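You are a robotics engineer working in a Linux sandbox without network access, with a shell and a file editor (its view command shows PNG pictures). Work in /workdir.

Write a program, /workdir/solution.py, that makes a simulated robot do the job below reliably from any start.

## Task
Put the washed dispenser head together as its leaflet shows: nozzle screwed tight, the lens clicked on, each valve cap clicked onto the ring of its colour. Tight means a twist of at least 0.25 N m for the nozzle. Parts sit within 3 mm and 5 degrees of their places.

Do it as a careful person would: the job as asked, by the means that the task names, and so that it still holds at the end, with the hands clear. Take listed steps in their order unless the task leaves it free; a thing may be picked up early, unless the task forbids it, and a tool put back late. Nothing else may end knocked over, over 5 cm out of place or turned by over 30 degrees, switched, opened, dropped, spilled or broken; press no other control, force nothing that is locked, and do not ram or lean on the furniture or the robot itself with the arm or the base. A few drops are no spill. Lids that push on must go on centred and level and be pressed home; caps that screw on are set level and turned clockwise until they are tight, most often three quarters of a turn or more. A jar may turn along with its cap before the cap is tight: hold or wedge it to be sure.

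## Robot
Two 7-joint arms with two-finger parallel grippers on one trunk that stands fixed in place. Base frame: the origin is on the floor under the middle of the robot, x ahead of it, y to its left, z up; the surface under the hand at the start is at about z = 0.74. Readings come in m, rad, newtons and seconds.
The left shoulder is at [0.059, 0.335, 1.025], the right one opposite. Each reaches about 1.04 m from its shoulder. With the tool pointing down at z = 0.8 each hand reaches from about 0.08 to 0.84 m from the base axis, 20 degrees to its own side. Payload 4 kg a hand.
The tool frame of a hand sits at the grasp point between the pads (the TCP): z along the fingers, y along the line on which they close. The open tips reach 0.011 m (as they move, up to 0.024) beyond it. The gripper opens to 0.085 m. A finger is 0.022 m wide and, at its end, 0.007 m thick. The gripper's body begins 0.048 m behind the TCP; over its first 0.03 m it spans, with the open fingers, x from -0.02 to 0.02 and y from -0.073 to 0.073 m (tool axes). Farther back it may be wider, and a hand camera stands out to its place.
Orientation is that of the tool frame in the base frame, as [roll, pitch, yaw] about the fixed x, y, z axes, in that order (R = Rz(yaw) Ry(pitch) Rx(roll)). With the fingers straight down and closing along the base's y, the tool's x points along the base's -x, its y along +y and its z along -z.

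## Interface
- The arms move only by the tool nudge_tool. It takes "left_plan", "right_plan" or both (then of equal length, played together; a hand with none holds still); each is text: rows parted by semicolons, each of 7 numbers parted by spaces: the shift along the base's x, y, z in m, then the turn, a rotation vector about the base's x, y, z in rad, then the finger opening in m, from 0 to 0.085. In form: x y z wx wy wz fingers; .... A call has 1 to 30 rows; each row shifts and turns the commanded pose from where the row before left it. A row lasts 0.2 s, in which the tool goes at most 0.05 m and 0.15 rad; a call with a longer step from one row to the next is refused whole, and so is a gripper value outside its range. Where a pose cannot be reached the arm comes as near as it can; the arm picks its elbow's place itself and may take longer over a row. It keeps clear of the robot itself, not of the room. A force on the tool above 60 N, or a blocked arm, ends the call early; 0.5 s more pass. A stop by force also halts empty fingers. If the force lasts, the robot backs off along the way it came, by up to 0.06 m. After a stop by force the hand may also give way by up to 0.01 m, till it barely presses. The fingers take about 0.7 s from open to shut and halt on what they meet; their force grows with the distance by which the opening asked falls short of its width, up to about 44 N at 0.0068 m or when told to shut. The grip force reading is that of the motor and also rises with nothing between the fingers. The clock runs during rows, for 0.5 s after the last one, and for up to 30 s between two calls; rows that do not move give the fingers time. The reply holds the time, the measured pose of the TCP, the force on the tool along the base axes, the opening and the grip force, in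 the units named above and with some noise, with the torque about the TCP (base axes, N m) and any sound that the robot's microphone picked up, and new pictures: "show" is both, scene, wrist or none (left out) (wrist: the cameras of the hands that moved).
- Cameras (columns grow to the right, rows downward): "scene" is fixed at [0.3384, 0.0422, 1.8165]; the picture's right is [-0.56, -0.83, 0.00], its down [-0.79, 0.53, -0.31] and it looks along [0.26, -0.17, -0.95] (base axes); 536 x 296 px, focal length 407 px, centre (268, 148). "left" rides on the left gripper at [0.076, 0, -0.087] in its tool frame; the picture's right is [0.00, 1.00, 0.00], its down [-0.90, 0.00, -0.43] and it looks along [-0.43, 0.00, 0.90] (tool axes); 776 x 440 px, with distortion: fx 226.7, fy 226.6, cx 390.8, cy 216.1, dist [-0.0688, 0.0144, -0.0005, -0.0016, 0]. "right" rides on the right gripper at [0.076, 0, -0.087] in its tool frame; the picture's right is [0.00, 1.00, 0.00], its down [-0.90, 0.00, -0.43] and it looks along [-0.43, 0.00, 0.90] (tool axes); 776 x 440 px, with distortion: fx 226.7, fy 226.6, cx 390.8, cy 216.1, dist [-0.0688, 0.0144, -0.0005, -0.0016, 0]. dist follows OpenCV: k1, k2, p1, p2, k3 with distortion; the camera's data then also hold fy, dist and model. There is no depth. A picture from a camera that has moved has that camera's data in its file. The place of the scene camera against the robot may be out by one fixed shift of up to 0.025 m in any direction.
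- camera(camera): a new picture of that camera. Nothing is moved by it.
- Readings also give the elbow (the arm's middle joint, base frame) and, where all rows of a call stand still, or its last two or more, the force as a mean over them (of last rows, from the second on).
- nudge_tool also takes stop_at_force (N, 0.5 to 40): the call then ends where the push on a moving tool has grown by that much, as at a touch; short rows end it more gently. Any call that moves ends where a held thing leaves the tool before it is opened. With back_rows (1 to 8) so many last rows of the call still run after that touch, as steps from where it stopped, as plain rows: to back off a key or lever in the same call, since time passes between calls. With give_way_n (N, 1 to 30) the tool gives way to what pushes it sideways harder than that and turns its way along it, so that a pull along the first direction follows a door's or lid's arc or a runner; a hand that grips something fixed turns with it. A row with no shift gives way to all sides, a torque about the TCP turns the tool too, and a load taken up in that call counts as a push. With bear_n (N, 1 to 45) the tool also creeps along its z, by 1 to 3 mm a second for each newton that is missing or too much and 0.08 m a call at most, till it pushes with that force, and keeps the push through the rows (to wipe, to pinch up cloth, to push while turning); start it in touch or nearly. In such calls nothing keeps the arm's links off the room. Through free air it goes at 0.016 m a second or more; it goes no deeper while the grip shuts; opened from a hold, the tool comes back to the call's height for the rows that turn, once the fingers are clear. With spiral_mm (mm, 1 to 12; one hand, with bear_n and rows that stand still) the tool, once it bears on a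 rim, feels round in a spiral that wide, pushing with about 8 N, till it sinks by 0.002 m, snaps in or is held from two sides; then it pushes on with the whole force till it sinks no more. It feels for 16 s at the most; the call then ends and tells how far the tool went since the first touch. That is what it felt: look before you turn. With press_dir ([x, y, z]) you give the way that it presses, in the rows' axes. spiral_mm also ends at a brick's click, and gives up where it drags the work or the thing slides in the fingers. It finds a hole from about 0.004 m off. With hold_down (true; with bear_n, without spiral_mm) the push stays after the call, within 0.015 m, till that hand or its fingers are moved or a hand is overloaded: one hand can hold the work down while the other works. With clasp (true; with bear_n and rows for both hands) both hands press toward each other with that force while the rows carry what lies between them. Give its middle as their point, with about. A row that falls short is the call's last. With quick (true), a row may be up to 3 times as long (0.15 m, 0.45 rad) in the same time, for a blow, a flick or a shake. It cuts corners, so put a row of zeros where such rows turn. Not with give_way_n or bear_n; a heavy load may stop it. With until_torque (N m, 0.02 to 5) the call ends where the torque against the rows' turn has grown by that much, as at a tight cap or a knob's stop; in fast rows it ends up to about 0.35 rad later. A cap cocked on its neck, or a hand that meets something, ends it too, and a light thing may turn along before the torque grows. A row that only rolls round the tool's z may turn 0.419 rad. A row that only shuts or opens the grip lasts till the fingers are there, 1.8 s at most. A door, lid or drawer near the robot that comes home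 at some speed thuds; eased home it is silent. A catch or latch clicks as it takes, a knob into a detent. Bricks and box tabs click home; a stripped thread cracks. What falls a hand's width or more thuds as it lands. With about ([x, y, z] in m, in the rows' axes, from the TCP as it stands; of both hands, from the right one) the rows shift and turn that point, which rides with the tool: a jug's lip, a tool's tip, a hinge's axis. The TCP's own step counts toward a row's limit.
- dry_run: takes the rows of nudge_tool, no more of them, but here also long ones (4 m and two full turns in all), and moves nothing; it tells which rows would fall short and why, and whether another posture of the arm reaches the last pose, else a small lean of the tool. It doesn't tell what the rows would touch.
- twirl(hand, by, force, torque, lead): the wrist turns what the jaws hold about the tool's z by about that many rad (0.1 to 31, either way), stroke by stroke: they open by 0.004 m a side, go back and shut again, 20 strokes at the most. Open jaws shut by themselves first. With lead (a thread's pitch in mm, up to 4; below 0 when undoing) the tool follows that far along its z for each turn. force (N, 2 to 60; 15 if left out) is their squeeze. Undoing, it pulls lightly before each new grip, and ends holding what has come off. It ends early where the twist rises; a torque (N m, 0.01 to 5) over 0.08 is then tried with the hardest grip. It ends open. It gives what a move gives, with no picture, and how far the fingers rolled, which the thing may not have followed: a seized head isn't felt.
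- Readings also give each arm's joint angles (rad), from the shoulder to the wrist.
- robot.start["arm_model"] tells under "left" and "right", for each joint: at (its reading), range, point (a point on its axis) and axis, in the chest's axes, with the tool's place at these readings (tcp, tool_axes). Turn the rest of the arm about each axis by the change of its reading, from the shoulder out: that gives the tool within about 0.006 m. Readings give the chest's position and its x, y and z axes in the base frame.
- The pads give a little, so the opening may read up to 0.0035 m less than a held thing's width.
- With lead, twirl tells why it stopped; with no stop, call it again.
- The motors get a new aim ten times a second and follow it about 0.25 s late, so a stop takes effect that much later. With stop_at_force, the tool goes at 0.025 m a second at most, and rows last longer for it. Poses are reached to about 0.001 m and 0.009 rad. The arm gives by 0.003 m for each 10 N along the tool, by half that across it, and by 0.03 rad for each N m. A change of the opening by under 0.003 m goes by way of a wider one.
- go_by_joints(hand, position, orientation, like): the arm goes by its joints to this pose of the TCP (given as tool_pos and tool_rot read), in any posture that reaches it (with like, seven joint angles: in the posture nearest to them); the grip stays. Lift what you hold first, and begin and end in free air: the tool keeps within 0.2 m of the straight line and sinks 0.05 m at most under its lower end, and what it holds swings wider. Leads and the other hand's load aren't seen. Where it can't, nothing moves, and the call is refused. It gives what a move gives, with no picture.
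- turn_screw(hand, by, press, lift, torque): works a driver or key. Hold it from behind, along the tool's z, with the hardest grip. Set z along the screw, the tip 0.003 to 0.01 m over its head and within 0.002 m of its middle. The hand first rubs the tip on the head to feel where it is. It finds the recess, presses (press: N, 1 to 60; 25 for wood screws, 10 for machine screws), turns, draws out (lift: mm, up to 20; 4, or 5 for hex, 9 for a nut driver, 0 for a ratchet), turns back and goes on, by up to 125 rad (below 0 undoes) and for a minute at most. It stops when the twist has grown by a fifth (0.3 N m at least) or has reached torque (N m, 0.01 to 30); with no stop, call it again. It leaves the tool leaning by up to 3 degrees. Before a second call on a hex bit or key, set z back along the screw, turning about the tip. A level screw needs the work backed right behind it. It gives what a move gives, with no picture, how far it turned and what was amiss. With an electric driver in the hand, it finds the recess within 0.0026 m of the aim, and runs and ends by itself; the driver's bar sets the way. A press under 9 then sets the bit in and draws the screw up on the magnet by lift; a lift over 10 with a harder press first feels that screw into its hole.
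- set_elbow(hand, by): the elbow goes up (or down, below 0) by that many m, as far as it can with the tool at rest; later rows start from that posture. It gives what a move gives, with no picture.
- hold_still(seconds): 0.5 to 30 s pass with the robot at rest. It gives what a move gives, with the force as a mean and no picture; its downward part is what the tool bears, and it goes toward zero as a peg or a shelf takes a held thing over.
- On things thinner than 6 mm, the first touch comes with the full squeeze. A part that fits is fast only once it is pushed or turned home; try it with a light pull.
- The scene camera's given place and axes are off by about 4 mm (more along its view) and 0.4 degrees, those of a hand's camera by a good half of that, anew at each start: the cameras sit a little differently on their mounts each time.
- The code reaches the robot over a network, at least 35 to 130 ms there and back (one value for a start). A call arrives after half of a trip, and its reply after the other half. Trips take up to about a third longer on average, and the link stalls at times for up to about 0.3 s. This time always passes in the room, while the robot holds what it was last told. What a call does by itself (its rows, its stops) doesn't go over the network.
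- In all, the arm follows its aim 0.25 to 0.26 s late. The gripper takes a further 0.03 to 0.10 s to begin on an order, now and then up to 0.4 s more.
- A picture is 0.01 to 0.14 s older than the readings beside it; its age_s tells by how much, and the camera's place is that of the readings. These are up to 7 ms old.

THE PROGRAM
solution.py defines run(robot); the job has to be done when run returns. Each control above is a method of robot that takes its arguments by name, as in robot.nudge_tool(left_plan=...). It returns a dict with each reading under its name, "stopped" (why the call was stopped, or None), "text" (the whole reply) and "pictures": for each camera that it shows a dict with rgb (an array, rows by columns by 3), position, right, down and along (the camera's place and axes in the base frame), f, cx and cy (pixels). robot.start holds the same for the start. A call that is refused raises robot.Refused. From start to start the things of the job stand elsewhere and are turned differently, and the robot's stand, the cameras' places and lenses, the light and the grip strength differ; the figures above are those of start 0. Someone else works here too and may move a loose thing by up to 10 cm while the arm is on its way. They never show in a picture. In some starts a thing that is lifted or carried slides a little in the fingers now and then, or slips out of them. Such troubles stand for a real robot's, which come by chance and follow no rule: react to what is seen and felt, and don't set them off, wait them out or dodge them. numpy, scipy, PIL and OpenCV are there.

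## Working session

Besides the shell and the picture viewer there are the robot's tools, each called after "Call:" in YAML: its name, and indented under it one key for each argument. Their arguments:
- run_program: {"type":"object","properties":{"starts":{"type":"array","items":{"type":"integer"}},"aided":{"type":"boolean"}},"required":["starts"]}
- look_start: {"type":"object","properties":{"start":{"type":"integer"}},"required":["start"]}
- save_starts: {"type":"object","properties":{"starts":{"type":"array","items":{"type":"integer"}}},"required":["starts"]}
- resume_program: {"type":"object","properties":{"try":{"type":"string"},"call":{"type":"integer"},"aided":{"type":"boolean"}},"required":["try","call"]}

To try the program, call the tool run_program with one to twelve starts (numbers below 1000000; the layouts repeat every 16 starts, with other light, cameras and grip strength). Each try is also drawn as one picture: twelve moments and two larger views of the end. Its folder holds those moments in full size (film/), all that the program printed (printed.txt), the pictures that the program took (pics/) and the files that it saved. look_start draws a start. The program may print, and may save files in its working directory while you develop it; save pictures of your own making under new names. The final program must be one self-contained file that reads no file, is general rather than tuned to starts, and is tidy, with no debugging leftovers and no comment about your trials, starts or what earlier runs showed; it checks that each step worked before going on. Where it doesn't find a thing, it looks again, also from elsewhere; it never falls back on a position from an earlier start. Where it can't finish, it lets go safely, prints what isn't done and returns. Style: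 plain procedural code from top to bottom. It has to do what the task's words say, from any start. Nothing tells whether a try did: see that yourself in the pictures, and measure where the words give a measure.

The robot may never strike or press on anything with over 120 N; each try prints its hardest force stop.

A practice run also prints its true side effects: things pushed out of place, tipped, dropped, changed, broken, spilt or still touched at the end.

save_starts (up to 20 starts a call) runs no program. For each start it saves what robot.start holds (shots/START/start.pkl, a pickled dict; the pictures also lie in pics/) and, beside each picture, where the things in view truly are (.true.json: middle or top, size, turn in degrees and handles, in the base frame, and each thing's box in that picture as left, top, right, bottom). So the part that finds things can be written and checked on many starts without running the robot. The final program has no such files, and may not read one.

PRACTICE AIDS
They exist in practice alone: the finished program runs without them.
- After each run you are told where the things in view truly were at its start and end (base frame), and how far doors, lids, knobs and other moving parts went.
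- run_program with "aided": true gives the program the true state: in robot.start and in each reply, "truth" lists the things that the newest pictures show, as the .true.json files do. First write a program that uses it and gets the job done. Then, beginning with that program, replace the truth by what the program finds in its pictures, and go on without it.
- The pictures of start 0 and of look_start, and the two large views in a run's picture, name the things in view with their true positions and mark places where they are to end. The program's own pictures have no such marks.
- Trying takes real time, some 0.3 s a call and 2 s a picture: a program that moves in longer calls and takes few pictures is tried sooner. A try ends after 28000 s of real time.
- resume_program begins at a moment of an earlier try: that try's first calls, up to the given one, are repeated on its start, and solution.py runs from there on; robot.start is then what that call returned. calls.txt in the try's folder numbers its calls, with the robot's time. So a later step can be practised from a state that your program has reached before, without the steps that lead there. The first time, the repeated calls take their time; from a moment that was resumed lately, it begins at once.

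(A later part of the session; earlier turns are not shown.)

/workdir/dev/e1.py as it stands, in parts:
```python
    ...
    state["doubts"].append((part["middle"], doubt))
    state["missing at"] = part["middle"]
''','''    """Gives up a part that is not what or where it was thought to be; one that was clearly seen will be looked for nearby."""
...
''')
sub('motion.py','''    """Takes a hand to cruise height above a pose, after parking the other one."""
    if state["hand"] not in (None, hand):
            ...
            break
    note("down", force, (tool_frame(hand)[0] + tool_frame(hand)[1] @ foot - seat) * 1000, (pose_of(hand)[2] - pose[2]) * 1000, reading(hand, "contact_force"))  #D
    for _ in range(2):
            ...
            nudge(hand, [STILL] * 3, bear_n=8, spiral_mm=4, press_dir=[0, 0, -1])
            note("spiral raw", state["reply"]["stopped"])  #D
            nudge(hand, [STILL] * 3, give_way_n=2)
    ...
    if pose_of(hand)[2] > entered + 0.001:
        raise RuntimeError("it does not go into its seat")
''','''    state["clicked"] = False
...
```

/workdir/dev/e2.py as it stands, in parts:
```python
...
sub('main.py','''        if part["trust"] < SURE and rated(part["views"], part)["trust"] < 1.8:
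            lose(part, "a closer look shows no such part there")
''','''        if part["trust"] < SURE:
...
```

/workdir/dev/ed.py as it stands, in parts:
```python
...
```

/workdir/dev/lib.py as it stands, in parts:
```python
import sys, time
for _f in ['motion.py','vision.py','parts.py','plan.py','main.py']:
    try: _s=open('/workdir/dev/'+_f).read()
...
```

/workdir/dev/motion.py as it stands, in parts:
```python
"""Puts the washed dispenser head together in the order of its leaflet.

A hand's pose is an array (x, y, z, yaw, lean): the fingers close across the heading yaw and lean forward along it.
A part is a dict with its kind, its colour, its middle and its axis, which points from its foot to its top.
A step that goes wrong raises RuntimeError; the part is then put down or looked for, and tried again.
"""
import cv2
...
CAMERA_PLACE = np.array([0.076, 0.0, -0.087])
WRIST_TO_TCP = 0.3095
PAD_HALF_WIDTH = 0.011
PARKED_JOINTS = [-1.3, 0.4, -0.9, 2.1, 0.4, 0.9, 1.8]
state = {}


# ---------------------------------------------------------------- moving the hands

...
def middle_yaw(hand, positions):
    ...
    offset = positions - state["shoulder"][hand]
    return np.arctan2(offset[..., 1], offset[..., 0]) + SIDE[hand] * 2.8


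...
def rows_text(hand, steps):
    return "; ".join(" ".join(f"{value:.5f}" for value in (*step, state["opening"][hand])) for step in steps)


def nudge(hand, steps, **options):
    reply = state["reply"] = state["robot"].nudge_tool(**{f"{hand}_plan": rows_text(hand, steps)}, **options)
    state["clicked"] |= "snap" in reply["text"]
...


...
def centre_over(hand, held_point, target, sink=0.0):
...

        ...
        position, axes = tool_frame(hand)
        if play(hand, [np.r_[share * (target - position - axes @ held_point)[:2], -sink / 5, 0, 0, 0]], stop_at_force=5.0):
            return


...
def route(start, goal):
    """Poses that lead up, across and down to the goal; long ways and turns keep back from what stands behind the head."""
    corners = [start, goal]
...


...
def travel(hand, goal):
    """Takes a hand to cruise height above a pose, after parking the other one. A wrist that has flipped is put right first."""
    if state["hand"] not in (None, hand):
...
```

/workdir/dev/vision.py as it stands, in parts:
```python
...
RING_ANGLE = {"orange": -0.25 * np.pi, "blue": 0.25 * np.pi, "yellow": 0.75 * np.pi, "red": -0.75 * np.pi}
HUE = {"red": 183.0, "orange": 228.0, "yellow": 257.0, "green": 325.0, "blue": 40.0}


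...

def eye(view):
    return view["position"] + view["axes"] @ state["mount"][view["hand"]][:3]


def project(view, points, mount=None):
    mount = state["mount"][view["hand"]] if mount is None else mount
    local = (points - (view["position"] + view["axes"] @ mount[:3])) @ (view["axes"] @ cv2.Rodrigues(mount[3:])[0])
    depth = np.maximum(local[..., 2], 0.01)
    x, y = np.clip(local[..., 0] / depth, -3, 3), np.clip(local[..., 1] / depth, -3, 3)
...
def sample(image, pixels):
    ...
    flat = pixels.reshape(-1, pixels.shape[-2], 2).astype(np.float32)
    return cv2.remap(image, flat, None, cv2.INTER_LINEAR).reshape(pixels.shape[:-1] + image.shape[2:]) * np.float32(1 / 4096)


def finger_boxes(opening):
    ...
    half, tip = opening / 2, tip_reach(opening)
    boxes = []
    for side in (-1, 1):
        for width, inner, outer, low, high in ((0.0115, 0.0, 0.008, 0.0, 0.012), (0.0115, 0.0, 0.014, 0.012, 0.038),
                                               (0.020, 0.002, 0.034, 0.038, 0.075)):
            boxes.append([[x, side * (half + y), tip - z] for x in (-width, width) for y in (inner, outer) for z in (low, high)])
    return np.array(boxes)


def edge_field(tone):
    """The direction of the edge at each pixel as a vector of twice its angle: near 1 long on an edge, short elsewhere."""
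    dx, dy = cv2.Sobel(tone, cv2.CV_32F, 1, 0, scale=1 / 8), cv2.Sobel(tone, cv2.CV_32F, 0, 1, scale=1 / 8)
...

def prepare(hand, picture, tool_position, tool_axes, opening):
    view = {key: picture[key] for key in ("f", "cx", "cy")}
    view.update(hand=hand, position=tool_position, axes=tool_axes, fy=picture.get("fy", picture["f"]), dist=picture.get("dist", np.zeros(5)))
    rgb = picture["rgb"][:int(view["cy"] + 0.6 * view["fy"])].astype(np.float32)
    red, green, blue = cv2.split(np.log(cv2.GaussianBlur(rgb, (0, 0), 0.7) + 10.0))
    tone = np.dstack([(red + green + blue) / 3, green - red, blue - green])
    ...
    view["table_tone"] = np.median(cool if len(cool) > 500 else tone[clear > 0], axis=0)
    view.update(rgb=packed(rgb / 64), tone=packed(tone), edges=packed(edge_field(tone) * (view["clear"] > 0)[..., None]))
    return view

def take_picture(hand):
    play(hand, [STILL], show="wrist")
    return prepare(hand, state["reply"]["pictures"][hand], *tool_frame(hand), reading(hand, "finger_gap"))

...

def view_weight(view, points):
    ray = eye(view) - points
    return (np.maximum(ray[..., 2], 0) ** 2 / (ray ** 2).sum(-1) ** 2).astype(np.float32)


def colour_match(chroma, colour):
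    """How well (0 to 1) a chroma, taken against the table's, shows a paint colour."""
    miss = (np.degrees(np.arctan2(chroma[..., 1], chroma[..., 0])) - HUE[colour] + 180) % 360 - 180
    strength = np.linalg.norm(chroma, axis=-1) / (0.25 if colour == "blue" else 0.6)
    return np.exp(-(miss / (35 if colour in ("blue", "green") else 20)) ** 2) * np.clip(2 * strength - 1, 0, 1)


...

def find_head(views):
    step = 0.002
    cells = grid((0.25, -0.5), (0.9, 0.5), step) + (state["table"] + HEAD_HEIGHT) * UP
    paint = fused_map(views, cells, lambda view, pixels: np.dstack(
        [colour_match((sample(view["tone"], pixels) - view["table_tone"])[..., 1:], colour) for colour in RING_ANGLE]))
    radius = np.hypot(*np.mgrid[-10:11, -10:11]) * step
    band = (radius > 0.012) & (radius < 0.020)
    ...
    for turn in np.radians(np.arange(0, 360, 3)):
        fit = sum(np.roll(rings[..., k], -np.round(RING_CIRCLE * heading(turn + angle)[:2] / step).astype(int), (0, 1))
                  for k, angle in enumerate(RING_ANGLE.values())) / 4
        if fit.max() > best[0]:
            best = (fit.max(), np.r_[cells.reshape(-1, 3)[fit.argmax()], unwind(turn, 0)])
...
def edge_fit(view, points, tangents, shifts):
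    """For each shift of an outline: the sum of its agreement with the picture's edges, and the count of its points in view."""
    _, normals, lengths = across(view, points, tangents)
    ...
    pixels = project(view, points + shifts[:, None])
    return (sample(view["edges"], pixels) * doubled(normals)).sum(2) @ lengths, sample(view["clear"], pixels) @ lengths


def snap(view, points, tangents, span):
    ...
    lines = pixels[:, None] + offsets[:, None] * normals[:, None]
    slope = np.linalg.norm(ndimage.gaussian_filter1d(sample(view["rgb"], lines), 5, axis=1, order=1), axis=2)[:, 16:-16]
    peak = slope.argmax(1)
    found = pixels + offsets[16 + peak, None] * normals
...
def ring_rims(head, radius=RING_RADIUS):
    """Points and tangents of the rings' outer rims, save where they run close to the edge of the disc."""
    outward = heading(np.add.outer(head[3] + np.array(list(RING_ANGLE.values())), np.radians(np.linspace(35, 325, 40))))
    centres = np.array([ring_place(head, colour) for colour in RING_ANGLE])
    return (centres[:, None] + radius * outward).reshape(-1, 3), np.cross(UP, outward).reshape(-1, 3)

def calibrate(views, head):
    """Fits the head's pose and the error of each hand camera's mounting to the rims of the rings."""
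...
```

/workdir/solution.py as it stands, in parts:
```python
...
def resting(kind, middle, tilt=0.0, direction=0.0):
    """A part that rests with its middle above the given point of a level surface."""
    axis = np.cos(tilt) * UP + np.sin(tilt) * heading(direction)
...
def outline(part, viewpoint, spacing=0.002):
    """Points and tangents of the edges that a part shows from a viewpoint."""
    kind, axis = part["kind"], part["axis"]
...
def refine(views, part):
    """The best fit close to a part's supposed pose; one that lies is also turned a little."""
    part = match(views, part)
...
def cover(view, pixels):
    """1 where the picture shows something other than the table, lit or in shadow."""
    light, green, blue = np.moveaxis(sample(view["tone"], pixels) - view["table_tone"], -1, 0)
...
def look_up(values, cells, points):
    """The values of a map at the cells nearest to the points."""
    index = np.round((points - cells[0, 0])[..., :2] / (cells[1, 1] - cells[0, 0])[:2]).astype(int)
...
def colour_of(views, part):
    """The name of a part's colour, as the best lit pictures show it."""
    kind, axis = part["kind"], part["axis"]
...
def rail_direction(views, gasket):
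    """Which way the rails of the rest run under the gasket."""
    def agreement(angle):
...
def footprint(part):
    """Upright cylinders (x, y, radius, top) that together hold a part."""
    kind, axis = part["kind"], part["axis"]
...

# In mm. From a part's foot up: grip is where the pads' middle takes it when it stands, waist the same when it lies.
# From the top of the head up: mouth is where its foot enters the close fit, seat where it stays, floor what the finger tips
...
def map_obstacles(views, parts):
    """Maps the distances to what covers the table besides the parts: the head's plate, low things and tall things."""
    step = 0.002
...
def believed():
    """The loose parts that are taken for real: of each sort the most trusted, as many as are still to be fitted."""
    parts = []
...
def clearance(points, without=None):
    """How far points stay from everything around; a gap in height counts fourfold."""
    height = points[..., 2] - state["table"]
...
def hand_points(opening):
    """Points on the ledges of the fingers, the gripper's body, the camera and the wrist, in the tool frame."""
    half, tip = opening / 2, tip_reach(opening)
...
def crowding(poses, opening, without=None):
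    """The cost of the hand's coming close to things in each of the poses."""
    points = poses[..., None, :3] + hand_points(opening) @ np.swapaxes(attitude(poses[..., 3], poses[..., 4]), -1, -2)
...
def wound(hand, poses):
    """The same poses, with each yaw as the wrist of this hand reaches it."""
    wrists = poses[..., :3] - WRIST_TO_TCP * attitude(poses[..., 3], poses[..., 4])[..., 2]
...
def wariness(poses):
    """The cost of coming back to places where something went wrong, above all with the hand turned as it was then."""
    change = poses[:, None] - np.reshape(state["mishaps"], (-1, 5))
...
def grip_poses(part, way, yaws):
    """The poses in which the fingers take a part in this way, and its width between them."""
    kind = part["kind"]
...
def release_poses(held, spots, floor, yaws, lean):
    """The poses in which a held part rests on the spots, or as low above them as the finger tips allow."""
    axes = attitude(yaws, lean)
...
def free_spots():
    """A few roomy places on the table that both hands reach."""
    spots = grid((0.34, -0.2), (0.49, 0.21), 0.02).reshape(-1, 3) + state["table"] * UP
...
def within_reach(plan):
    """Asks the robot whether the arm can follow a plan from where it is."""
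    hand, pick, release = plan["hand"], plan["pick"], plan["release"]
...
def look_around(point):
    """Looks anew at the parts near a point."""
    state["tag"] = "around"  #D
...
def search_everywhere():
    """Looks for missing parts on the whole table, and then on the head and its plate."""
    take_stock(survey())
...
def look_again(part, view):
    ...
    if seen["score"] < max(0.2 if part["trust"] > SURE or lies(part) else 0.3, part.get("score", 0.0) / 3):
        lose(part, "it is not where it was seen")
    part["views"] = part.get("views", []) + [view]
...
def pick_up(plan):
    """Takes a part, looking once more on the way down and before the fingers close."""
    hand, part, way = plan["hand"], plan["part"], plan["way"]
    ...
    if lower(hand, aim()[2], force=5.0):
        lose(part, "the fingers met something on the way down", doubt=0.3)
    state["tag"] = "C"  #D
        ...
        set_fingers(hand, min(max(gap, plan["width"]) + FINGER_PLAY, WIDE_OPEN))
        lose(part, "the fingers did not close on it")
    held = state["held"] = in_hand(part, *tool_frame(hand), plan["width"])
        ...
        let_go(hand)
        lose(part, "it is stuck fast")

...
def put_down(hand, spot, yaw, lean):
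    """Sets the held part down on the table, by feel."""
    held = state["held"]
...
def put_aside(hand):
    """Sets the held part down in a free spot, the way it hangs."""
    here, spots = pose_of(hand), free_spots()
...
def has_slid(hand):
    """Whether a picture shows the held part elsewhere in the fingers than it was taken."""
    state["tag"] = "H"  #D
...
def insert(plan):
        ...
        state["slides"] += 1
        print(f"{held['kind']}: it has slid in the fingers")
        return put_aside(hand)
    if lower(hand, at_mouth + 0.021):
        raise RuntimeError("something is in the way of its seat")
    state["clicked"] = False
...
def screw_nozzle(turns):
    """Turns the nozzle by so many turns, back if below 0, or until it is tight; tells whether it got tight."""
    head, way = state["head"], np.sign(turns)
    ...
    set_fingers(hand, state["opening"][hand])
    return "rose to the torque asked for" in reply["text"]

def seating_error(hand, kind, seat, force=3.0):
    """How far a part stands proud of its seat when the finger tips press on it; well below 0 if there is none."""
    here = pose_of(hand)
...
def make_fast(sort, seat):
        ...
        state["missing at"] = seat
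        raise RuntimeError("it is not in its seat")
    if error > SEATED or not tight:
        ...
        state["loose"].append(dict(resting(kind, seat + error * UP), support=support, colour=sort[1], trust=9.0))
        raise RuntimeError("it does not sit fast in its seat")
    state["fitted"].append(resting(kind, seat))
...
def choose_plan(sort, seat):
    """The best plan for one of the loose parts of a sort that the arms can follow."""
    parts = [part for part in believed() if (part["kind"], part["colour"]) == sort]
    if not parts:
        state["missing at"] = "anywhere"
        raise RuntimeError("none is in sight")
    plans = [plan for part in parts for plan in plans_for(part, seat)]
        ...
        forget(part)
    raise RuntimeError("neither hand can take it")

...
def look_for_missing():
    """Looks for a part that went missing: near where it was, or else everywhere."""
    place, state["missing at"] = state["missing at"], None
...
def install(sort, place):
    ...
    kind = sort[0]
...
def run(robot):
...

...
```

```bash
cd /workdir/dev; mkdir -p old/v17; cp motion.py vision.py parts.py plan.py main.py old/v17/; cat > e3.py <<'EOF'
from ed import sub
# ---- motion
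sub('motion.py','''A hand's pose is an array (x, y, z, yaw, lean): the fingers close across the heading yaw and lean forward along it.
A part is a dict with its kind, its colour, its middle and its axis, which points from its foot to its top.
A step that goes wrong raises RuntimeError; the part is then put down or looked for, and tried again.
"""''','''The hand cameras survey the table and find the head and the loose parts by their outlines. Each part is then looked at
closely, stood up if it lies, set into its seat by feel, pressed or screwed home, and checked with the finger tips.
A step that goes wrong raises RuntimeError; the part is then put down or looked for, and tried again.

A hand's pose is an array (x, y, z, yaw, lean): the fingers close across the heading yaw and lean forward along it.
A part is a dict with its kind, its colour, its middle and its axis, which points from its foot to its top.
A sort is a pair of kind and colour. A view is a prepared picture, with the pose of the hand that took it.
"""''')
sub('motion.py','''PARKED_JOINTS = [-1.3, 0.4, -0.9, 2.1, 0.4, 0.9, 1.8]
state = {}
''','''PARKED_JOINTS = [-1.3, 0.4, -0.9, 2.1, 0.4, 0.9, 1.8]

# All that is known of the robot and the job; begin() lists its entries.
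state = {}
''')
sub('motion.py','''    return "; ".join(" ".join(f"{value:.5f}" for value in (*step, state["opening"][hand])) for step in steps)
''','''    return "; ".join(" ".join(f"{value:.5f}" for value in (*step, state["opening"][hand])) for step in steps)
''')
sub('motion.py','''    """Takes a hand to cruise height above a pose, after parking the other one. A wrist that has flipped is put right first."""''',
'''    """Takes a hand to cruise height above a pose, after parking the other one and righting a flipped wrist."""''')
sub('motion.py','''    """Poses that lead up, across and down to the goal; long ways and turns keep back from what stands behind the head."""''',
'''    """Poses that lead up and across to the goal. Long ways and turns keep back from what stands behind the head."""''')
sub('motion.py','''        if play(hand, [np.r_[share * (target - position - axes @ held_point)[:2], -sink / 5, 0, 0, 0]], stop_at_force=5.0):
''','''        miss = (target - position - axes @ held_point)[:2]
        if play(hand, [np.r_[share * miss, -sink / 5, 0, 0, 0]], stop_at_force=5.0):
''')
# ---- vision
sub('vision.py','''    local = (points - (view["position"] + view["axes"] @ mount[:3])) @ (view["axes"] @ cv2.Rodrigues(mount[3:])[0])
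''','''    local = (points - (view["position"] + view["axes"] @ mount[:3])) @ (view["axes"] @ cv2.Rodrigues(mount[3:])[0])
''')
sub('vision.py','''def eye(view):
''','''def eye(view):
    """The place of the camera that took a view."""
''')
sub('vision.py','''def project(view, points, mount=None):
''','''def project(view, points, mount=None):
    """The pixels at which a view shows the points."""
''')
sub('vision.py','''    return cv2.remap(image, flat, None, cv2.INTER_LINEAR).reshape(pixels.shape[:-1] + image.shape[2:]) * np.float32(1 / 4096)
''','''    values = cv2.remap(image, flat, None, cv2.INTER_LINEAR)
    return values.reshape(pixels.shape[:-1] + image.shape[2:]) * np.float32(1 / 4096)
''')
sub('vision.py','''    boxes = []
    for side in (-1, 1):
        for width, inner, outer, low, high in ((0.0115, 0.0, 0.008, 0.0, 0.012), (0.0115, 0.0, 0.014, 0.012, 0.038),
                                               (0.020, 0.002, 0.034, 0.038, 0.075)):
            boxes.append([[x, side * (half + y), tip - z] for x in (-width, width) for y in (inner, outer) for z in (low, high)])
    return np.array(boxes)
''','''    spans = [((-0.0115, 0.0115), (0.0, 0.008), (0.0, 0.012)),
             ((-0.0115, 0.0115), (0.0, 0.014), (0.012, 0.038)),
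             ((-0.020, 0.020), (0.002, 0.034), (0.038, 0.075))]
    return np.array([[(x, side * (half + y), tip - z) for x in xs for y in ys for z in zs]
                     for side in (-1, 1) for xs, ys, zs in spans])
''')
sub('vision.py','''    """The direction of the edge at each pixel as a vector of twice its angle: near 1 long on an edge, short elsewhere."""''',
'''    """The direction of the edge at each pixel as a vector of twice its angle: near 1 long on an edge, else short."""''')
sub('vision.py','''def prepare(hand, picture, tool_position, tool_axes, opening):
    view = {key: picture[key] for key in ("f", "cx", "cy")}
    view.update(hand=hand, position=tool_position, axes=tool_axes, fy=picture.get("fy", picture["f"]), dist=picture.get("dist", np.zeros(5)))
''','''def prepare(hand, picture, tool_position, tool_axes, opening):
    """The view of a picture: its tones (log light and chroma), its edges, and where the fingers leave it clear."""
    view = dict(hand=hand, position=tool_position, axes=tool_axes, f=picture["f"], cx=picture["cx"], cy=picture["cy"],
                fy=picture.get("fy", picture["f"]), dist=picture.get("dist", np.zeros(5)))
''')
sub('vision.py','''    view.update(rgb=packed(rgb / 64), tone=packed(tone), edges=packed(edge_field(tone) * (view["clear"] > 0)[..., None]))
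''','''    edges = edge_field(tone) * (view["clear"] > 0)[..., None]
    view.update(rgb=packed(rgb / 64), tone=packed(tone), edges=packed(edges))
''')
sub('vision.py','''def view_weight(view, points):
''','''def view_weight(view, points):
    """How well a view shows the points: the nearer and the steeper, the better."""
''')
sub('vision.py','''def colour_match(chroma, colour):
    """How well (0 to 1) a chroma, taken against the table's, shows a paint colour."""
    miss = (np.degrees(np.arctan2(chroma[..., 1], chroma[..., 0])) - HUE[colour] + 180) % 360 - 180
    strength = np.linalg.norm(chroma, axis=-1) / (0.25 if colour == "blue" else 0.6)
    return np.exp(-(miss / (35 if colour in ("blue", "green") else 20)) ** 2) * np.clip(2 * strength - 1, 0, 1)
''','''def ring_paint(view, pixels):
    """How well (0 to 1) the chroma at the pixels, taken against the table's, shows the paint of each ring."""
    chroma = (sample(view["tone"], pixels) - view["table_tone"])[..., 1:]
    hue, strength = np.degrees(np.arctan2(chroma[..., 1], chroma[..., 0])), np.linalg.norm(chroma, axis=-1)
    return np.dstack([np.exp(-(((hue - middle + 180) % 360 - 180) / spread) ** 2) * np.clip(2 * strength / full - 1, 0, 1)
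                      for middle, spread, full in (RING_PAINT[colour] for colour in RING_ANGLE)])
''')
sub('vision.py','''HUE = {"red": 183.0, "orange": 228.0, "yellow": 257.0, "green": 325.0, "blue": 40.0}
''','''# The hue of each ring and its spread, in degrees, and the strength of its chroma.
RING_PAINT = {"orange": (228, 20, 0.6), "blue": (40, 35, 0.25), "yellow": (257, 20, 0.6), "red": (183, 20, 0.6)}
''')
sub('vision.py','''def find_head(views):
    step = 0.002
''','''def find_head(views):
    """The middle of the head's top and its turn, from its four coloured rings; None if they are not seen."""
    step = 0.002
''')
sub('vision.py','''    paint = fused_map(views, cells, lambda view, pixels: np.dstack(
        [colour_match((sample(view["tone"], pixels) - view["table_tone"])[..., 1:], colour) for colour in RING_ANGLE]))
''','''    paint = fused_map(views, cells, ring_paint)
''')
sub('vision.py','''        fit = sum(np.roll(rings[..., k], -np.round(RING_CIRCLE * heading(turn + angle)[:2] / step).astype(int), (0, 1))
                  for k, angle in enumerate(RING_ANGLE.values())) / 4
''','''        offsets = [np.round(RING_CIRCLE * heading(turn + angle)[:2] / step).astype(int) for angle in RING_ANGLE.values()]
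        fit = sum(np.roll(rings[..., k], -offset, (0, 1)) for k, offset in enumerate(offsets)) / 4
''')
sub('vision.py','''    """For each shift of an outline: the sum of its agreement with the picture's edges, and the count of its points in view."""''',
'''    """For each shift of an outline: its summed agreement with the picture's edges, and how much of it is in view."""''')
sub('vision.py','''    return (sample(view["edges"], pixels) * doubled(normals)).sum(2) @ lengths, sample(view["clear"], pixels) @ lengths
''','''    return (sample(view["edges"], pixels) * doubled(normals)).sum(2) @ lengths, sample(view["clear"], pixels) @ lengths
''')
sub('vision.py','''    slope = np.linalg.norm(ndimage.gaussian_filter1d(sample(view["rgb"], lines), 5, axis=1, order=1), axis=2)[:, 16:-16]
''','''    changes = ndimage.gaussian_filter1d(sample(view["rgb"], lines), 5, axis=1, order=1)
    slope = np.linalg.norm(changes, axis=2)[:, 16:-16]
''')
sub('vision.py','''    outward = heading(np.add.outer(head[3] + np.array(list(RING_ANGLE.values())), np.radians(np.linspace(35, 325, 40))))
''','''    angles = head[3] + np.array(list(RING_ANGLE.values()))
    outward = heading(np.add.outer(angles, np.radians(np.linspace(35, 325, 40))))
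''')
s=open('vision.py').read()
i=s.index('def calibrate(views, head):')
s=s[:i]+'''def calibration_misses(guess, given, views, snapped):
    """How far a guess (the head's pose, the rings' radius, both mountings) misses the rims and what is given."""
    mounts = dict(zip(HANDS, guess[5:].reshape(2, 6)))
    misses = [(guess[5:] - given[5:]) / np.tile([0.002] * 3 + [0.005] * 3, 2), [(guess[2] - given[2]) / 0.00002]]
    for view, (found, normals, trust) in zip(views, snapped):
        miss = ((project(view, ring_rims(guess[:4], guess[4])[0], mounts[view["hand"]]) - found) * normals).sum(1)
        misses.append(trust * miss / (1 + (miss / 0.5) ** 2) ** 0.25 / 0.5)
    return np.concatenate(misses)


def calibrate(views, head):
    """Fits the head's pose and the hand cameras' mountings to the rims of the rings; also tells how well they agree."""
    guess = given = np.concatenate([head, [RING_RADIUS], *(state["mount"][hand] for hand in HANDS)])
    for reach in (0.007, 0.002, 0.0, 0.0):
        shifts = grid((-reach, -reach), (reach + 1e-6, reach + 1e-6), 0.0005).reshape(-1, 3)
        points, tangents = ring_rims(guess[:4], guess[4])
        best_shifts = [shifts[edge_fit(view, points, tangents, shifts)[0].argmax()] for view in views]
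        snapped = [snap(view, points + shift, tangents, 1.5) for view, shift in zip(views, best_shifts)]
        guess = least_squares(calibration_misses, guess, x_scale=0.001, args=(given, views, snapped)).x
        state["mount"] = dict(zip(HANDS, guess[5:].reshape(2, 6)))
    return guess[:4], np.mean([trust.mean() for _, _, trust in snapped])
'''
open('vision.py','w').write(s)
EOF
python e3.py; awk 'length($0)>120 && !/#D$/ {print FILENAME":"FNR": "length($0)": "$0}' motion.py vision.py parts.py plan.py main.py
```

```text
vision.py:113: 122:     return np.dstack([np.exp(-(((hue - middle + 180) % 360 - 180) / spread) ** 2) * np.clip(2 * strength / full - 1, 0, 1)
vision.py:143: 121:         offsets = [np.round(RING_CIRCLE * heading(turn + angle)[:2] / step).astype(int) for angle in RING_ANGLE.values()]
parts.py:5: 122: # Each kind of part is a body of revolution. In mm: profile lists (radius, height) from its foot up, rims the circles that
parts.py:9: 161:     "diffuser": dict(profile=[(8, 0), (8, 12), (15, 12), (15, 24.4), (12.4, 27)], rims=[(15, 24.5), (8, 0)], rests=[0, 60, 90, 180], colours=["plain", "black"]),
parts.py:10: 145:     "nozzle": dict(profile=[(25.5, 0), (25.5, 44.7), (16.5, 64)], rims=[(16.5, 64), (13.1, 64), (20, 0)], rests=[0, 90, 180], colours=["black"]),
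parts.py:11: 157:     "sleeve": dict(profile=[(9.8, 0), (9.8, 39.3), (9.2, 40)], rims=[(9.8, 39.6), (5.8, 39), (9.8, 0), (5.8, 0)], rests=[0, 90], colours=["plain", "black"]),
parts.py:12: 172:     "piston": dict(profile=[(4.5, 0), (5.4, 1.5), (5.4, 36), (8.2, 36), (8.2, 47), (7.3, 48)], rims=[(7.4, 48), (7.4, 48)], rests=[0, 85, 180], colours=["plain", "black"]),
parts.py:13: 150:     "cap": dict(profile=[(13.8, 0), (13.8, 30.2), (12.2, 32)], rims=[(13.8, 30), (13.8, 0), (10.5, 0)], rests=[0, 90, 180], colours=list(RING_ANGLE)),
parts.py:14: 144:     "lens": dict(profile=[(8.4, 0), (8.1, 12), (7.5, 16), (5.7, 19.6), (3.2, 21.8), (0.5, 22.6)], rims=[], rests=[0, 90, 180], colours=["red"]),
parts.py:19: 140: HUES = {"blue": (15, 100, 0.17), "red": (155, 203, 0.55), "orange": (203, 242, 0.55), "yellow": (242, 290, 0.55), "green": (290, 360, 0.35),
parts.py:74: 126:     inside = np.hypot(probes[..., 0], probes[..., 1]) < np.interp(probes[..., 2], profile[:, 1], profile[:, 0], 0, 0) - 0.0001
parts.py:81: 132:     weights = np.array([view_weight(view, point) * sample(view["clear"], project(view, point[None, None]))[0, 0] for view in views])
parts.py:87: 123:     """The part, shifted to where its outline agrees best with the pictures, with that agreement (up to 1) as its score."""
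parts.py:95: 128:     return dict(part, middle=part["middle"] + shifts[best], score=total[best] / count[best], size=count[best] * len(chosen) / 2)
parts.py:109: 121:             turned = [dict(part, axis=resting(part["kind"], UP, tilt, direction + way)["axis"]) for way in (-turn, turn)]
parts.py:115: 121:     """A lying part as it is, or with either end or both on something higher if that fits the pictures clearly better."""
parts.py:118: 135:              for lift in (0.0, PLATE_HEIGHT / 2, PLATE_HEIGHT) for other in tilt + np.linspace(-0.52, 0.52, 9) if np.sin(other) > 0.45]
parts.py:149: 129:     """A matched part with the trust it deserves. One that lies and fits as well when slid along its axis is only a long edge."""
parts.py:151: 132:     slid = max([0.0] + [match(views, dict(part, middle=part["middle"] + slide * part["axis"]), 0.001)["score"] for slide in slides])
parts.py:160: 125:     """Proposes, for each group of shapes, the places between low and high where both sides of an outline show from above."""
parts.py:167: 127:             field = fused_map(views, cells + level * 0.004 * UP, lambda view, pixels: edge_field(sample(view["tone"], pixels)))
parts.py:186: 128:                     cv2.scaleAdd(channel[row:row + rows, column:column + columns], weight, halves[int(side)], halves[int(side)])
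parts.py:193: 122:         found = [match(views, dict(group[which[peak]], middle=group[which[peak]]["middle"] + inner[peak]), step, step / 2)
parts.py:218: 133:     """How much the top (end 1) or the foot (end -1) of a cap looks unlike its rim within: above 0 if open, 0 if no view faces it."""
parts.py:225: 129:         inner, outer = sample(view["tone"], project(view, centre + np.multiply.outer((0.008, 0.011), circle_about(outward, 32))))
parts.py:237: 126:     return max(part, refine(views, dict(part, axis=resting(part["kind"], UP, tilt, direction + np.pi)["axis"])), key=evidence)
parts.py:246: 145:         return sum(edge_fit(view, points, np.tile(along, (len(points), 1)), np.outer((-0.0005, 0, 0.0005), sideways))[0].max() for view in views)
parts.py:257: 143:     return np.array([[*(part["middle"] + step * axis)[:2], RADIUS[kind], part["middle"][2] + step * axis[2] + RADIUS[kind]] for step in along])
parts.py:278: 128:             candidates.append(rated(views, dict(refine(views, proposal), colour=colour if proposal["kind"] == "cap" else None)))
parts.py:282: 130:             parts.append(rated(views, propped(views, right_way_round(views, part))) if lies(part) and part["trust"] < 3 else part)
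plan.py:6: 124: # From the top of the head up: mouth is where its foot enters the close fit, seat where it stays, floor what the finger tips
plan.py:7: 128: # must keep above. Probe is the opening at which the tips meet the part's top, lean (in mrad) the most that still lets it enter.
plan.py:8: 132: FITS = {kind: dict(zip(("grip", "waist", "mouth", "seat", "floor", "probe", "lean"), np.array(values) / 1000)) for kind, values in {
plan.py:58: 135:     nearest = np.min([4 * height, np.maximum(plate, 4 * (height - 0.012)), np.maximum(low, 4 * (height - 0.03)), tall + height / 2], 0)
plan.py:76: 142:         points += list(np.interp(back, (0.075, 0.14, 0.22, 0.31), (0.046, 0.06, 0.06, 0.07)) * heading(np.arange(12) * np.pi / 6) - back * UP)
plan.py:94: 128:     """The cost of an arm's being stretched, folded, twisted or bent back in each of the poses and at cruise height above it."""
plan.py:101: 140:     excess = np.array([(stretch - 0.69) / 0.037, (0.36 - fold) / 0.09, (twist - 2.1) / 0.5, (-0.45 - (along * arms).sum(-1) / fold) / 0.25])
plan.py:113: 121:     """Ways to take a part: the yaws, the lean, the turn that is to follow, whether by its ends, and a sideways shift."""
plan.py:116: 121:         yaws = part["rails"] + np.add.outer((0, np.pi), (-0.3, -0.15, 0, 0.15, 0.3)).ravel() if "rails" in part else YAWS
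plan.py:120: 137:         ways = [way for lean in (0.55, 0.35) for way in ((yaws + np.pi, lean, -turn, False, 0.0), (yaws, lean - turn, turn, False, 0.0))]
plan.py:122: 128:                  for lean, shift in ((0.0, 0.0), (0.3, 0.0), (-0.3, 0.0), (0.6, 0.0), (-0.6, 0.0), (0.0, 0.006), (0.0, -0.006))]
plan.py:141: 139:     return dict(kind=part["kind"], colour=part["colour"], middle=(part["middle"] - position) @ axes, axis=part["axis"] @ axes, width=width)
plan.py:165: 130:     """Plans, each with its cost, to take a part to its seat or else to a free spot, where it is to stand or be easier to take."""
plan.py:171: 126:         pick_cost = crowding(picks, width + FINGER_PLAY, part) + wariness(picks) + lean_cost + 0.3 * (1 - np.cos(picks[:, 3]))
plan.py:183: 135:                 costs += 0.3 * np.abs(starts[:, None, 3] - ends[:, 3]) + 2 * np.linalg.norm(starts[:, None, :2] - ends[:, :2], axis=-1)
plan.py:186: 139:                     plans.append(dict(cost=costs[first, last], hand=hand, part=part, way=way, pick=starts[first], width=width, floor=floor,
plan.py:187: 122:                                       release=ends[last], spot=places[last // len(YAWS)], to_seat=floor > state["table"]))
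plan.py:195: 147:     poses = [at_height(pick, cruise_height(pick)), pick, at_height(pick, cruise_height(pick)), at_height(release, cruise_height(release)), release]
main.py:10: 137:     costs = strain(hand, poses) / 3 + 5 * crowding(poses, WIDE_OPEN) + 2 * np.abs(unwind(yaws - yaw, 0)) + 40 * short + 15 * np.abs(lean)
main.py:19: 125:     return [look_down(hand, point, middle_yaw(hand, point) - 2.3 * SIDE[hand] * (point[0] < 0.72), 0.19) for point in points]
main.py:28: 129:     stations = np.array([(x, 0.38) for x in rows] + [(0.78, 0.42), (0.78, 0.24), (0.76, 0.06)] + [(x, 0.12) for x in rows[::-1]])
main.py:38: 127:         part["trust"] -= sum(doubt for place, doubt in state["doubts"] if np.linalg.norm((part["middle"] - place)[:2]) < 0.015)
main.py:39: 131:     found = [part for part in found if part["trust"] > 0.5 and all(gap_between(part, other) > -0.004 for other in state["fitted"])]
main.py:40: 145:     kept = [part for part in state["loose"] if support > state["table"] or np.any(part["middle"][:2] < low) or np.any(part["middle"][:2] > high)]
main.py:41: 151:     state["loose"] = found + [part for part in kept if all(gap_between(part, other) > -0.004 for other in found if other["trust"] > part["trust"] - 1)]
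main.py:54: 132:     stations = np.clip(point[:2] + np.array([(-0.12, 0.0), (-0.02, 0.08), (-0.02, -0.08), (0.05, 0.0)]), (0.31, -0.48), (0.7, 0.48))
main.py:70: 124:     """Lowers the finger tips from a pose until they touch or are at the lowest height; gives the height of their middle."""
main.py:79: 129:     """Finds the head, feels for its height, and fits its pose and the cameras' mountings to close pictures. Gives the survey."""
main.py:92: 129:         poses = poses_from(head[:3] + 0.06 * UP, middle_yaw(hand, head[:3]) + SIDE[hand] * np.array([-2.2, -0.8, 0.6, 2.0]), 0.0)
main.py:122: 126:     """Gives up a part that is not what or where it was thought to be; one that was clearly seen will be looked for nearby."""
main.py:215: 148:     state["loose"].append(dict(resting(held["kind"], np.r_[part["middle"][:2], state["table"]], tilt, direction), colour=held["colour"], trust=5.0))
main.py:223: 127:     costs = crowding(poses, state["held"]["width"] + FINGER_PLAY) + strain(hand, poses) + np.linalg.norm(poses - here, axis=-1)
main.py:293: 123:         reply = state["reply"] = state["robot"].twirl(hand=hand, by=way * 2 * np.pi, force=30, torque=0.45, lead=way * 2.0)
main.py:314: 132:     """Screws or presses home the part that was left at its seat, and feels that it sits there. One that does not is loose again."""
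main.py:413: 140:     state.update(robot=robot, reply=start, hand=None, held=None, head=None, map=None, table=0.74, surveys=0, loose=[], fitted=[], doubts=[])
main.py:415: 129:                   "shoulder": {hand: np.array(start["chest position"]) + start["arm_model"][hand]["point"][1] for hand in HANDS},
main.py:427: 138:         places = {"boss": head[:3], "post": head[:3] - POST_CIRCLE * heading(head[3]), **{ring: ring_place(head, ring) for ring in rings}}
```

```bash
cd /workdir/dev; cat > e4.py <<'EOF'
from ed import sub
sub('vision.py','''    return np.dstack([np.exp(-(((hue - middle + 180) % 360 - 180) / spread) ** 2) * np.clip(2 * strength / full - 1, 0, 1)
                      for middle, spread, full in (RING_PAINT[colour] for colour in RING_ANGLE)])
''','''    matches = []
    for colour in RING_ANGLE:
        middle, spread, full = RING_PAINT[colour]
        miss = (hue - middle + 180) % 360 - 180
        matches.append(np.exp(-(miss / spread) ** 2) * np.clip(2 * strength / full - 1, 0, 1))
    return np.dstack(matches)
''')
sub('vision.py','''        offsets = [np.round(RING_CIRCLE * heading(turn + angle)[:2] / step).astype(int) for angle in RING_ANGLE.values()]
        fit = sum(np.roll(rings[..., k], -offset, (0, 1)) for k, offset in enumerate(offsets)) / 4
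''','''        offsets = [RING_CIRCLE * heading(turn + angle)[:2] / step for angle in RING_ANGLE.values()]
        fit = sum(np.roll(rings[..., k], -np.round(offset).astype(int), (0, 1)) for k, offset in enumerate(offsets)) / 4
''')
EOF
python e4.py
cat > parts.py <<'EOF'


# ---------------------------------------------------------------- finding the parts

# Each kind of part is a body of revolution. In mm: profile lists (radius, height) from its foot up, rims the circles
# that show as edges within its silhouette. Rests are the tilts (degrees) in which it can stay on a level surface.
KINDS = {
    "gasket": dict(profile=[(25, 0), (26, 1), (26, 3.5), (24.5, 5)],
                   rims=[(19, 3.2)], rests=[0], colours=["green"]),
    "diffuser": dict(profile=[(8, 0), (8, 12), (15, 12), (15, 24.4), (12.4, 27)],
                     rims=[(15, 24.5), (8, 0)], rests=[0, 60, 90, 180], colours=["plain", "black"]),
    "nozzle": dict(profile=[(25.5, 0), (25.5, 44.7), (16.5, 64)],
                   rims=[(16.5, 64), (13.1, 64), (20, 0)], rests=[0, 90, 180], colours=["black"]),
    "sleeve": dict(profile=[(9.8, 0), (9.8, 39.3), (9.2, 40)],
                   rims=[(9.8, 39.6), (5.8, 39), (9.8, 0), (5.8, 0)], rests=[0, 90], colours=["plain", "black"]),
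    "piston": dict(profile=[(4.5, 0), (5.4, 1.5), (5.4, 36), (8.2, 36), (8.2, 47), (7.3, 48)],
                   rims=[(7.4, 48), (7.4, 48)], rests=[0, 85, 180], colours=["plain", "black"]),
    "cap": dict(profile=[(13.8, 0), (13.8, 30.2), (12.2, 32)],
                rims=[(13.8, 30), (13.8, 0), (10.5, 0)], rests=[0, 90, 180], colours=list(RING_ANGLE)),
    "lens": dict(profile=[(8.4, 0), (8.1, 12), (7.5, 16), (5.7, 19.6), (3.2, 21.8), (0.5, 22.6)],
                 rims=[], rests=[0, 90, 180], colours=["red"]),
}
PROFILE = {kind: np.array(shape["profile"]) / 1000 for kind, shape in KINDS.items()}
HEIGHT = {kind: profile[-1, 1] for kind, profile in PROFILE.items()}
RADIUS = {kind: profile[:, 0].max() for kind, profile in PROFILE.items()}
# Tilts in which the slender parts may lean on something, and the height of the rest on which the gasket dries.
LEANING = {"sleeve": [45], "piston": [40, 135]}
GASKET_REST = 0.01
# The range of each colour's hue, in degrees, and the least strength of its chroma.
HUES = {"blue": (15, 100, 0.17), "red": (155, 203, 0.55), "orange": (203, 242, 0.55), "yellow": (242, 290, 0.55),
        "green": (290, 360, 0.35), "wood": (190, 270, 0.31)}
# Degrees of trust that a part is really there.
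POSSIBLE, LIKELY, PROBABLE, SURE = 0.5, 1.2, 1.8, 2.5


def resting(kind, point, tilt=0.0, direction=0.0):
    """A part that rests with its middle above the given point of a level surface."""
    axis = np.cos(tilt) * UP + np.sin(tilt) * heading(direction)
    radii, heights = PROFILE[kind].T
    lift = -np.min((heights - HEIGHT[kind] / 2) * np.cos(tilt) - radii * np.sin(tilt))
    return dict(kind=kind, middle=point + lift * UP, axis=axis, support=point[2])


def tilt_and_direction(part):
    x, y, rise = part["axis"]
    return np.arccos(np.clip(rise, -1, 1)), np.arctan2(y, x)


def lies(part):
    return abs(part["axis"][2]) < 0.9


def shifted(part, shift):
    return dict(part, middle=part["middle"] + shift)


def turned(part, angle):
    """The part, turned about the vertical."""
    return dict(part, axis=Rotation.from_rotvec(angle * UP).apply(part["axis"]))


def footprint(part):
    """Upright cylinders (x, y, radius, top) that together hold a part."""
    height, radius = HEIGHT[part["kind"]], RADIUS[part["kind"]]
    if not lies(part):
        return np.array([[*part["middle"][:2], radius, part["middle"][2] + height / 2]])
    centres = part["middle"] + np.outer(np.linspace(-1, 1, 5) * max(height - radius, 0) / 2, part["axis"])
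    return np.array([[x, y, radius, z + radius] for x, y, z in centres])


def overlaps(part, others):
    """Whether a part takes up some of the room of one of the others."""
    return any(np.hypot(x - u, y - v) < radius + other_radius - 0.004
               for x, y, radius, _ in footprint(part) for other in others for u, v, other_radius, _ in footprint(other))


def circle_about(axis, count):
    return heading(np.arange(count) * 2 * np.pi / count)[:, :2] @ np.linalg.svd(axis[None])[2][1:]


def outline(part, viewpoint, spacing=0.002):
    """Points and tangents of the edges that a part shows from a viewpoint."""
    kind, axis = part["kind"], part["axis"]
    profile, foot = PROFILE[kind], part["middle"] - axis * HEIGHT[kind] / 2
    rise = (viewpoint - foot) @ axis
    toward = viewpoint - foot - rise * axis + 1e-7 * np.cross(axis, (1, 2, 3))
    distance = np.linalg.norm(toward)
    frame = np.array([toward / distance, np.cross(axis, toward) / distance, axis])

    # The circles at the corners of the profile and at the rims, then the lines where the sight grazes the flanks.
    points, tangents = [], []
    for radius, height in [*profile, *np.reshape(KINDS[kind]["rims"], (-1, 2)) / 1000]:
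        outward = heading(np.arange(0, 2 * np.pi, spacing / radius))
        points.append(radius * outward + height * UP)
        tangents.append(np.cross(UP, outward))
    corners = sum(len(circle) for circle in points[:len(profile)])
    for (r0, h0), (r1, h1) in zip(profile, profile[1:]):
        cosine = (r0 + (r1 - r0) / (h1 - h0) * (rise - h0)) / distance if h1 > h0 else 1.0
        for outward in heading(np.array([-1, 1]) * np.arccos(cosine)) if abs(cosine) < 1 else ():
            side = (r1 - r0) * outward + (h1 - h0) * UP
            shares = np.arange(spacing / 2, h1 - h0, spacing)[:, None] / (h1 - h0)
            points.append(r0 * outward + h0 * UP + shares * side)
            tangents.append(np.tile(side / np.linalg.norm(side), (len(shares), 1)))
    points, tangents = np.concatenate(points), np.concatenate(tangents)

    # Nothing shows behind the body, and a corner only where the body is not behind it either.
    rays = (distance, 0, rise) - points
    depths = 0.0007 * 1.5 ** np.arange(12)
    probes = points + np.multiply.outer(np.r_[depths, -depths], rays / np.linalg.norm(rays, axis=1, keepdims=True))
    radii = np.interp(probes[..., 2], profile[:, 1], profile[:, 0], 0, 0)
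    inside = np.hypot(probes[..., 0], probes[..., 1]) < radii - 0.0001
    shown = ~inside[:12].any(0)
    shown[:corners] &= ~inside[12:, :corners].any(0)
    return foot + points[shown] @ frame, tangents[shown] @ frame


def best_views(views, point, count=4):
    """The views that show a point best, each with its share of the weight."""
    weights = np.array([view_weight(view, point) * sample(view["clear"], project(view, point[None, None]))[0, 0]
                        for view in views])
    chosen = [k for k in np.argsort(-weights)[:count] if weights[k] > 0.1 * weights.max()]
    return [(views[k], np.sqrt(weights[k]) / np.sqrt(weights[chosen]).sum()) for k in chosen]


def match(views, part, reach=0.003, step=0.001, ways=np.eye(3)):
    """The part, shifted to where its outline agrees best with the views, with that agreement (up to 1) as its score."""
    shifts = grid((-reach, -reach), (reach + 1e-6, reach + 1e-6), step).reshape(-1, 3) @ ways
    total, count = np.zeros(len(shifts)), np.full(len(shifts), 1e-9)
    chosen = best_views(views, part["middle"])
    for view, weight in chosen:
        agreement, length = edge_fit(view, *outline(part, eye(view)), shifts)
        total, count = total + weight * agreement, count + weight * length
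    best = np.argmax(total / (count + 0.3 * count.max()))
    return dict(shifted(part, shifts[best]), score=total[best] / count[best], size=count[best] * len(chosen) / 2)


def evidence(part):
    """How far the score of a match is above chance, for the size of the outline that was seen."""
    return (part["score"] - 0.2) * np.sqrt(part["size"])


def refine(views, part):
    """The best fit close to a part's supposed pose; one that lies is also turned a little."""
    part = match(views, part)
    if lies(part) and part["score"] > 0.15:
        for turn in (0.08, 0.04, 0.02):
            part = max(part, *(match(views, turned(part, way), 0.0014, 0.0007) for way in (-turn, turn)), key=evidence)
    return match(views, part, 0.0008, 0.0001)


def propped(views, part):
    """A lying part as it is, or with either end or both on something higher if that fits the views clearly better."""
    tilt, direction = tilt_and_direction(part)
    tilts = [other for other in tilt + np.linspace(-0.52, 0.52, 9) if np.sin(other) > 0.45]
    poses = [resting(part["kind"], np.r_[part["middle"][:2], part["support"] + lift], other, direction)
             for lift in (0.0, PLATE_HEIGHT / 2, PLATE_HEIGHT) for other in tilts]
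    raised = refine(views, max((match(views, {**part, **pose}, 0.0045, 0.0015) for pose in poses), key=evidence))
    part = refine(views, part)
    return raised if evidence(raised) > evidence(part) + 0.7 else part


def cover(view, pixels):
    """1 where the picture shows something other than the table, lit or in shadow."""
    light, green, blue = np.moveaxis(sample(view["tone"], pixels) - view["table_tone"], -1, 0)
    warm, bluish = (green + blue < -0.13) | (blue < -0.09), (green + blue > 0.22) & (green > 0.06)
    return (warm | bluish | (light < -0.85) | (light > 0.6))[..., None]


def contrast(views, part):
    """How much more the views show something other than the table along a part's axis than to either side of it."""
    flank, shares = RADIUS[part["kind"]] + 0.004, np.zeros(5)
    line = part["middle"] + np.outer(np.linspace(-0.35, 0.35, 8) * HEIGHT[part["kind"]], part["axis"])
    for view, weight in best_views(views, part["middle"]):
        sideways = np.cross(part["axis"], eye(view) - part["middle"])
        lines = line + np.outer((-flank, flank, -0.003, 0, 0.003), sideways / np.linalg.norm(sideways))[:, None]
        shares += weight * cover(view, project(view, lines))[..., 0].mean(1)
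    return shares[2:].max() - 0.7 * shares[:2].max() - 0.3 * shares[:2].min()


def rated(views, part):
    """A matched part with its trust. One that lies and fits as well when slid along its axis is only a long edge."""
    slides = np.array([-1, -0.5, 0.5, 1]) * HEIGHT[part["kind"]] if lies(part) else []
    slid = max([0.0] + [match(views, shifted(part, slide * part["axis"]), 0.001)["score"] for slide in slides])
    return dict(part, trust=evidence(dict(part, score=part["score"] - slid / 2)) + 1.4 * contrast(views, part))


def disc(radius):
    return cv2.getStructuringElement(cv2.MORPH_ELLIPSE, (2 * radius + 1, 2 * radius + 1))


def edges_from_above(view, pixels):
    return edge_field(sample(view["tone"], pixels))


def outline_scores(views, shape, cells, levels):
    """For each cell within the margin: how well both sides of a shape's outline show there from above.

    The edges at each height are mapped when they are first needed, and kept in levels.
    """
    points, tangents = outline(shape, shape["middle"] + 0.25 * UP, 0.003)
    sides = (points @ heading(tilt_and_direction(shape)[1] + np.pi / 2) > 0).astype(int)
    expected = doubled(tangents[:, :2] * (1, -1)) * 2 / (tangents[:, :2] ** 2).sum()
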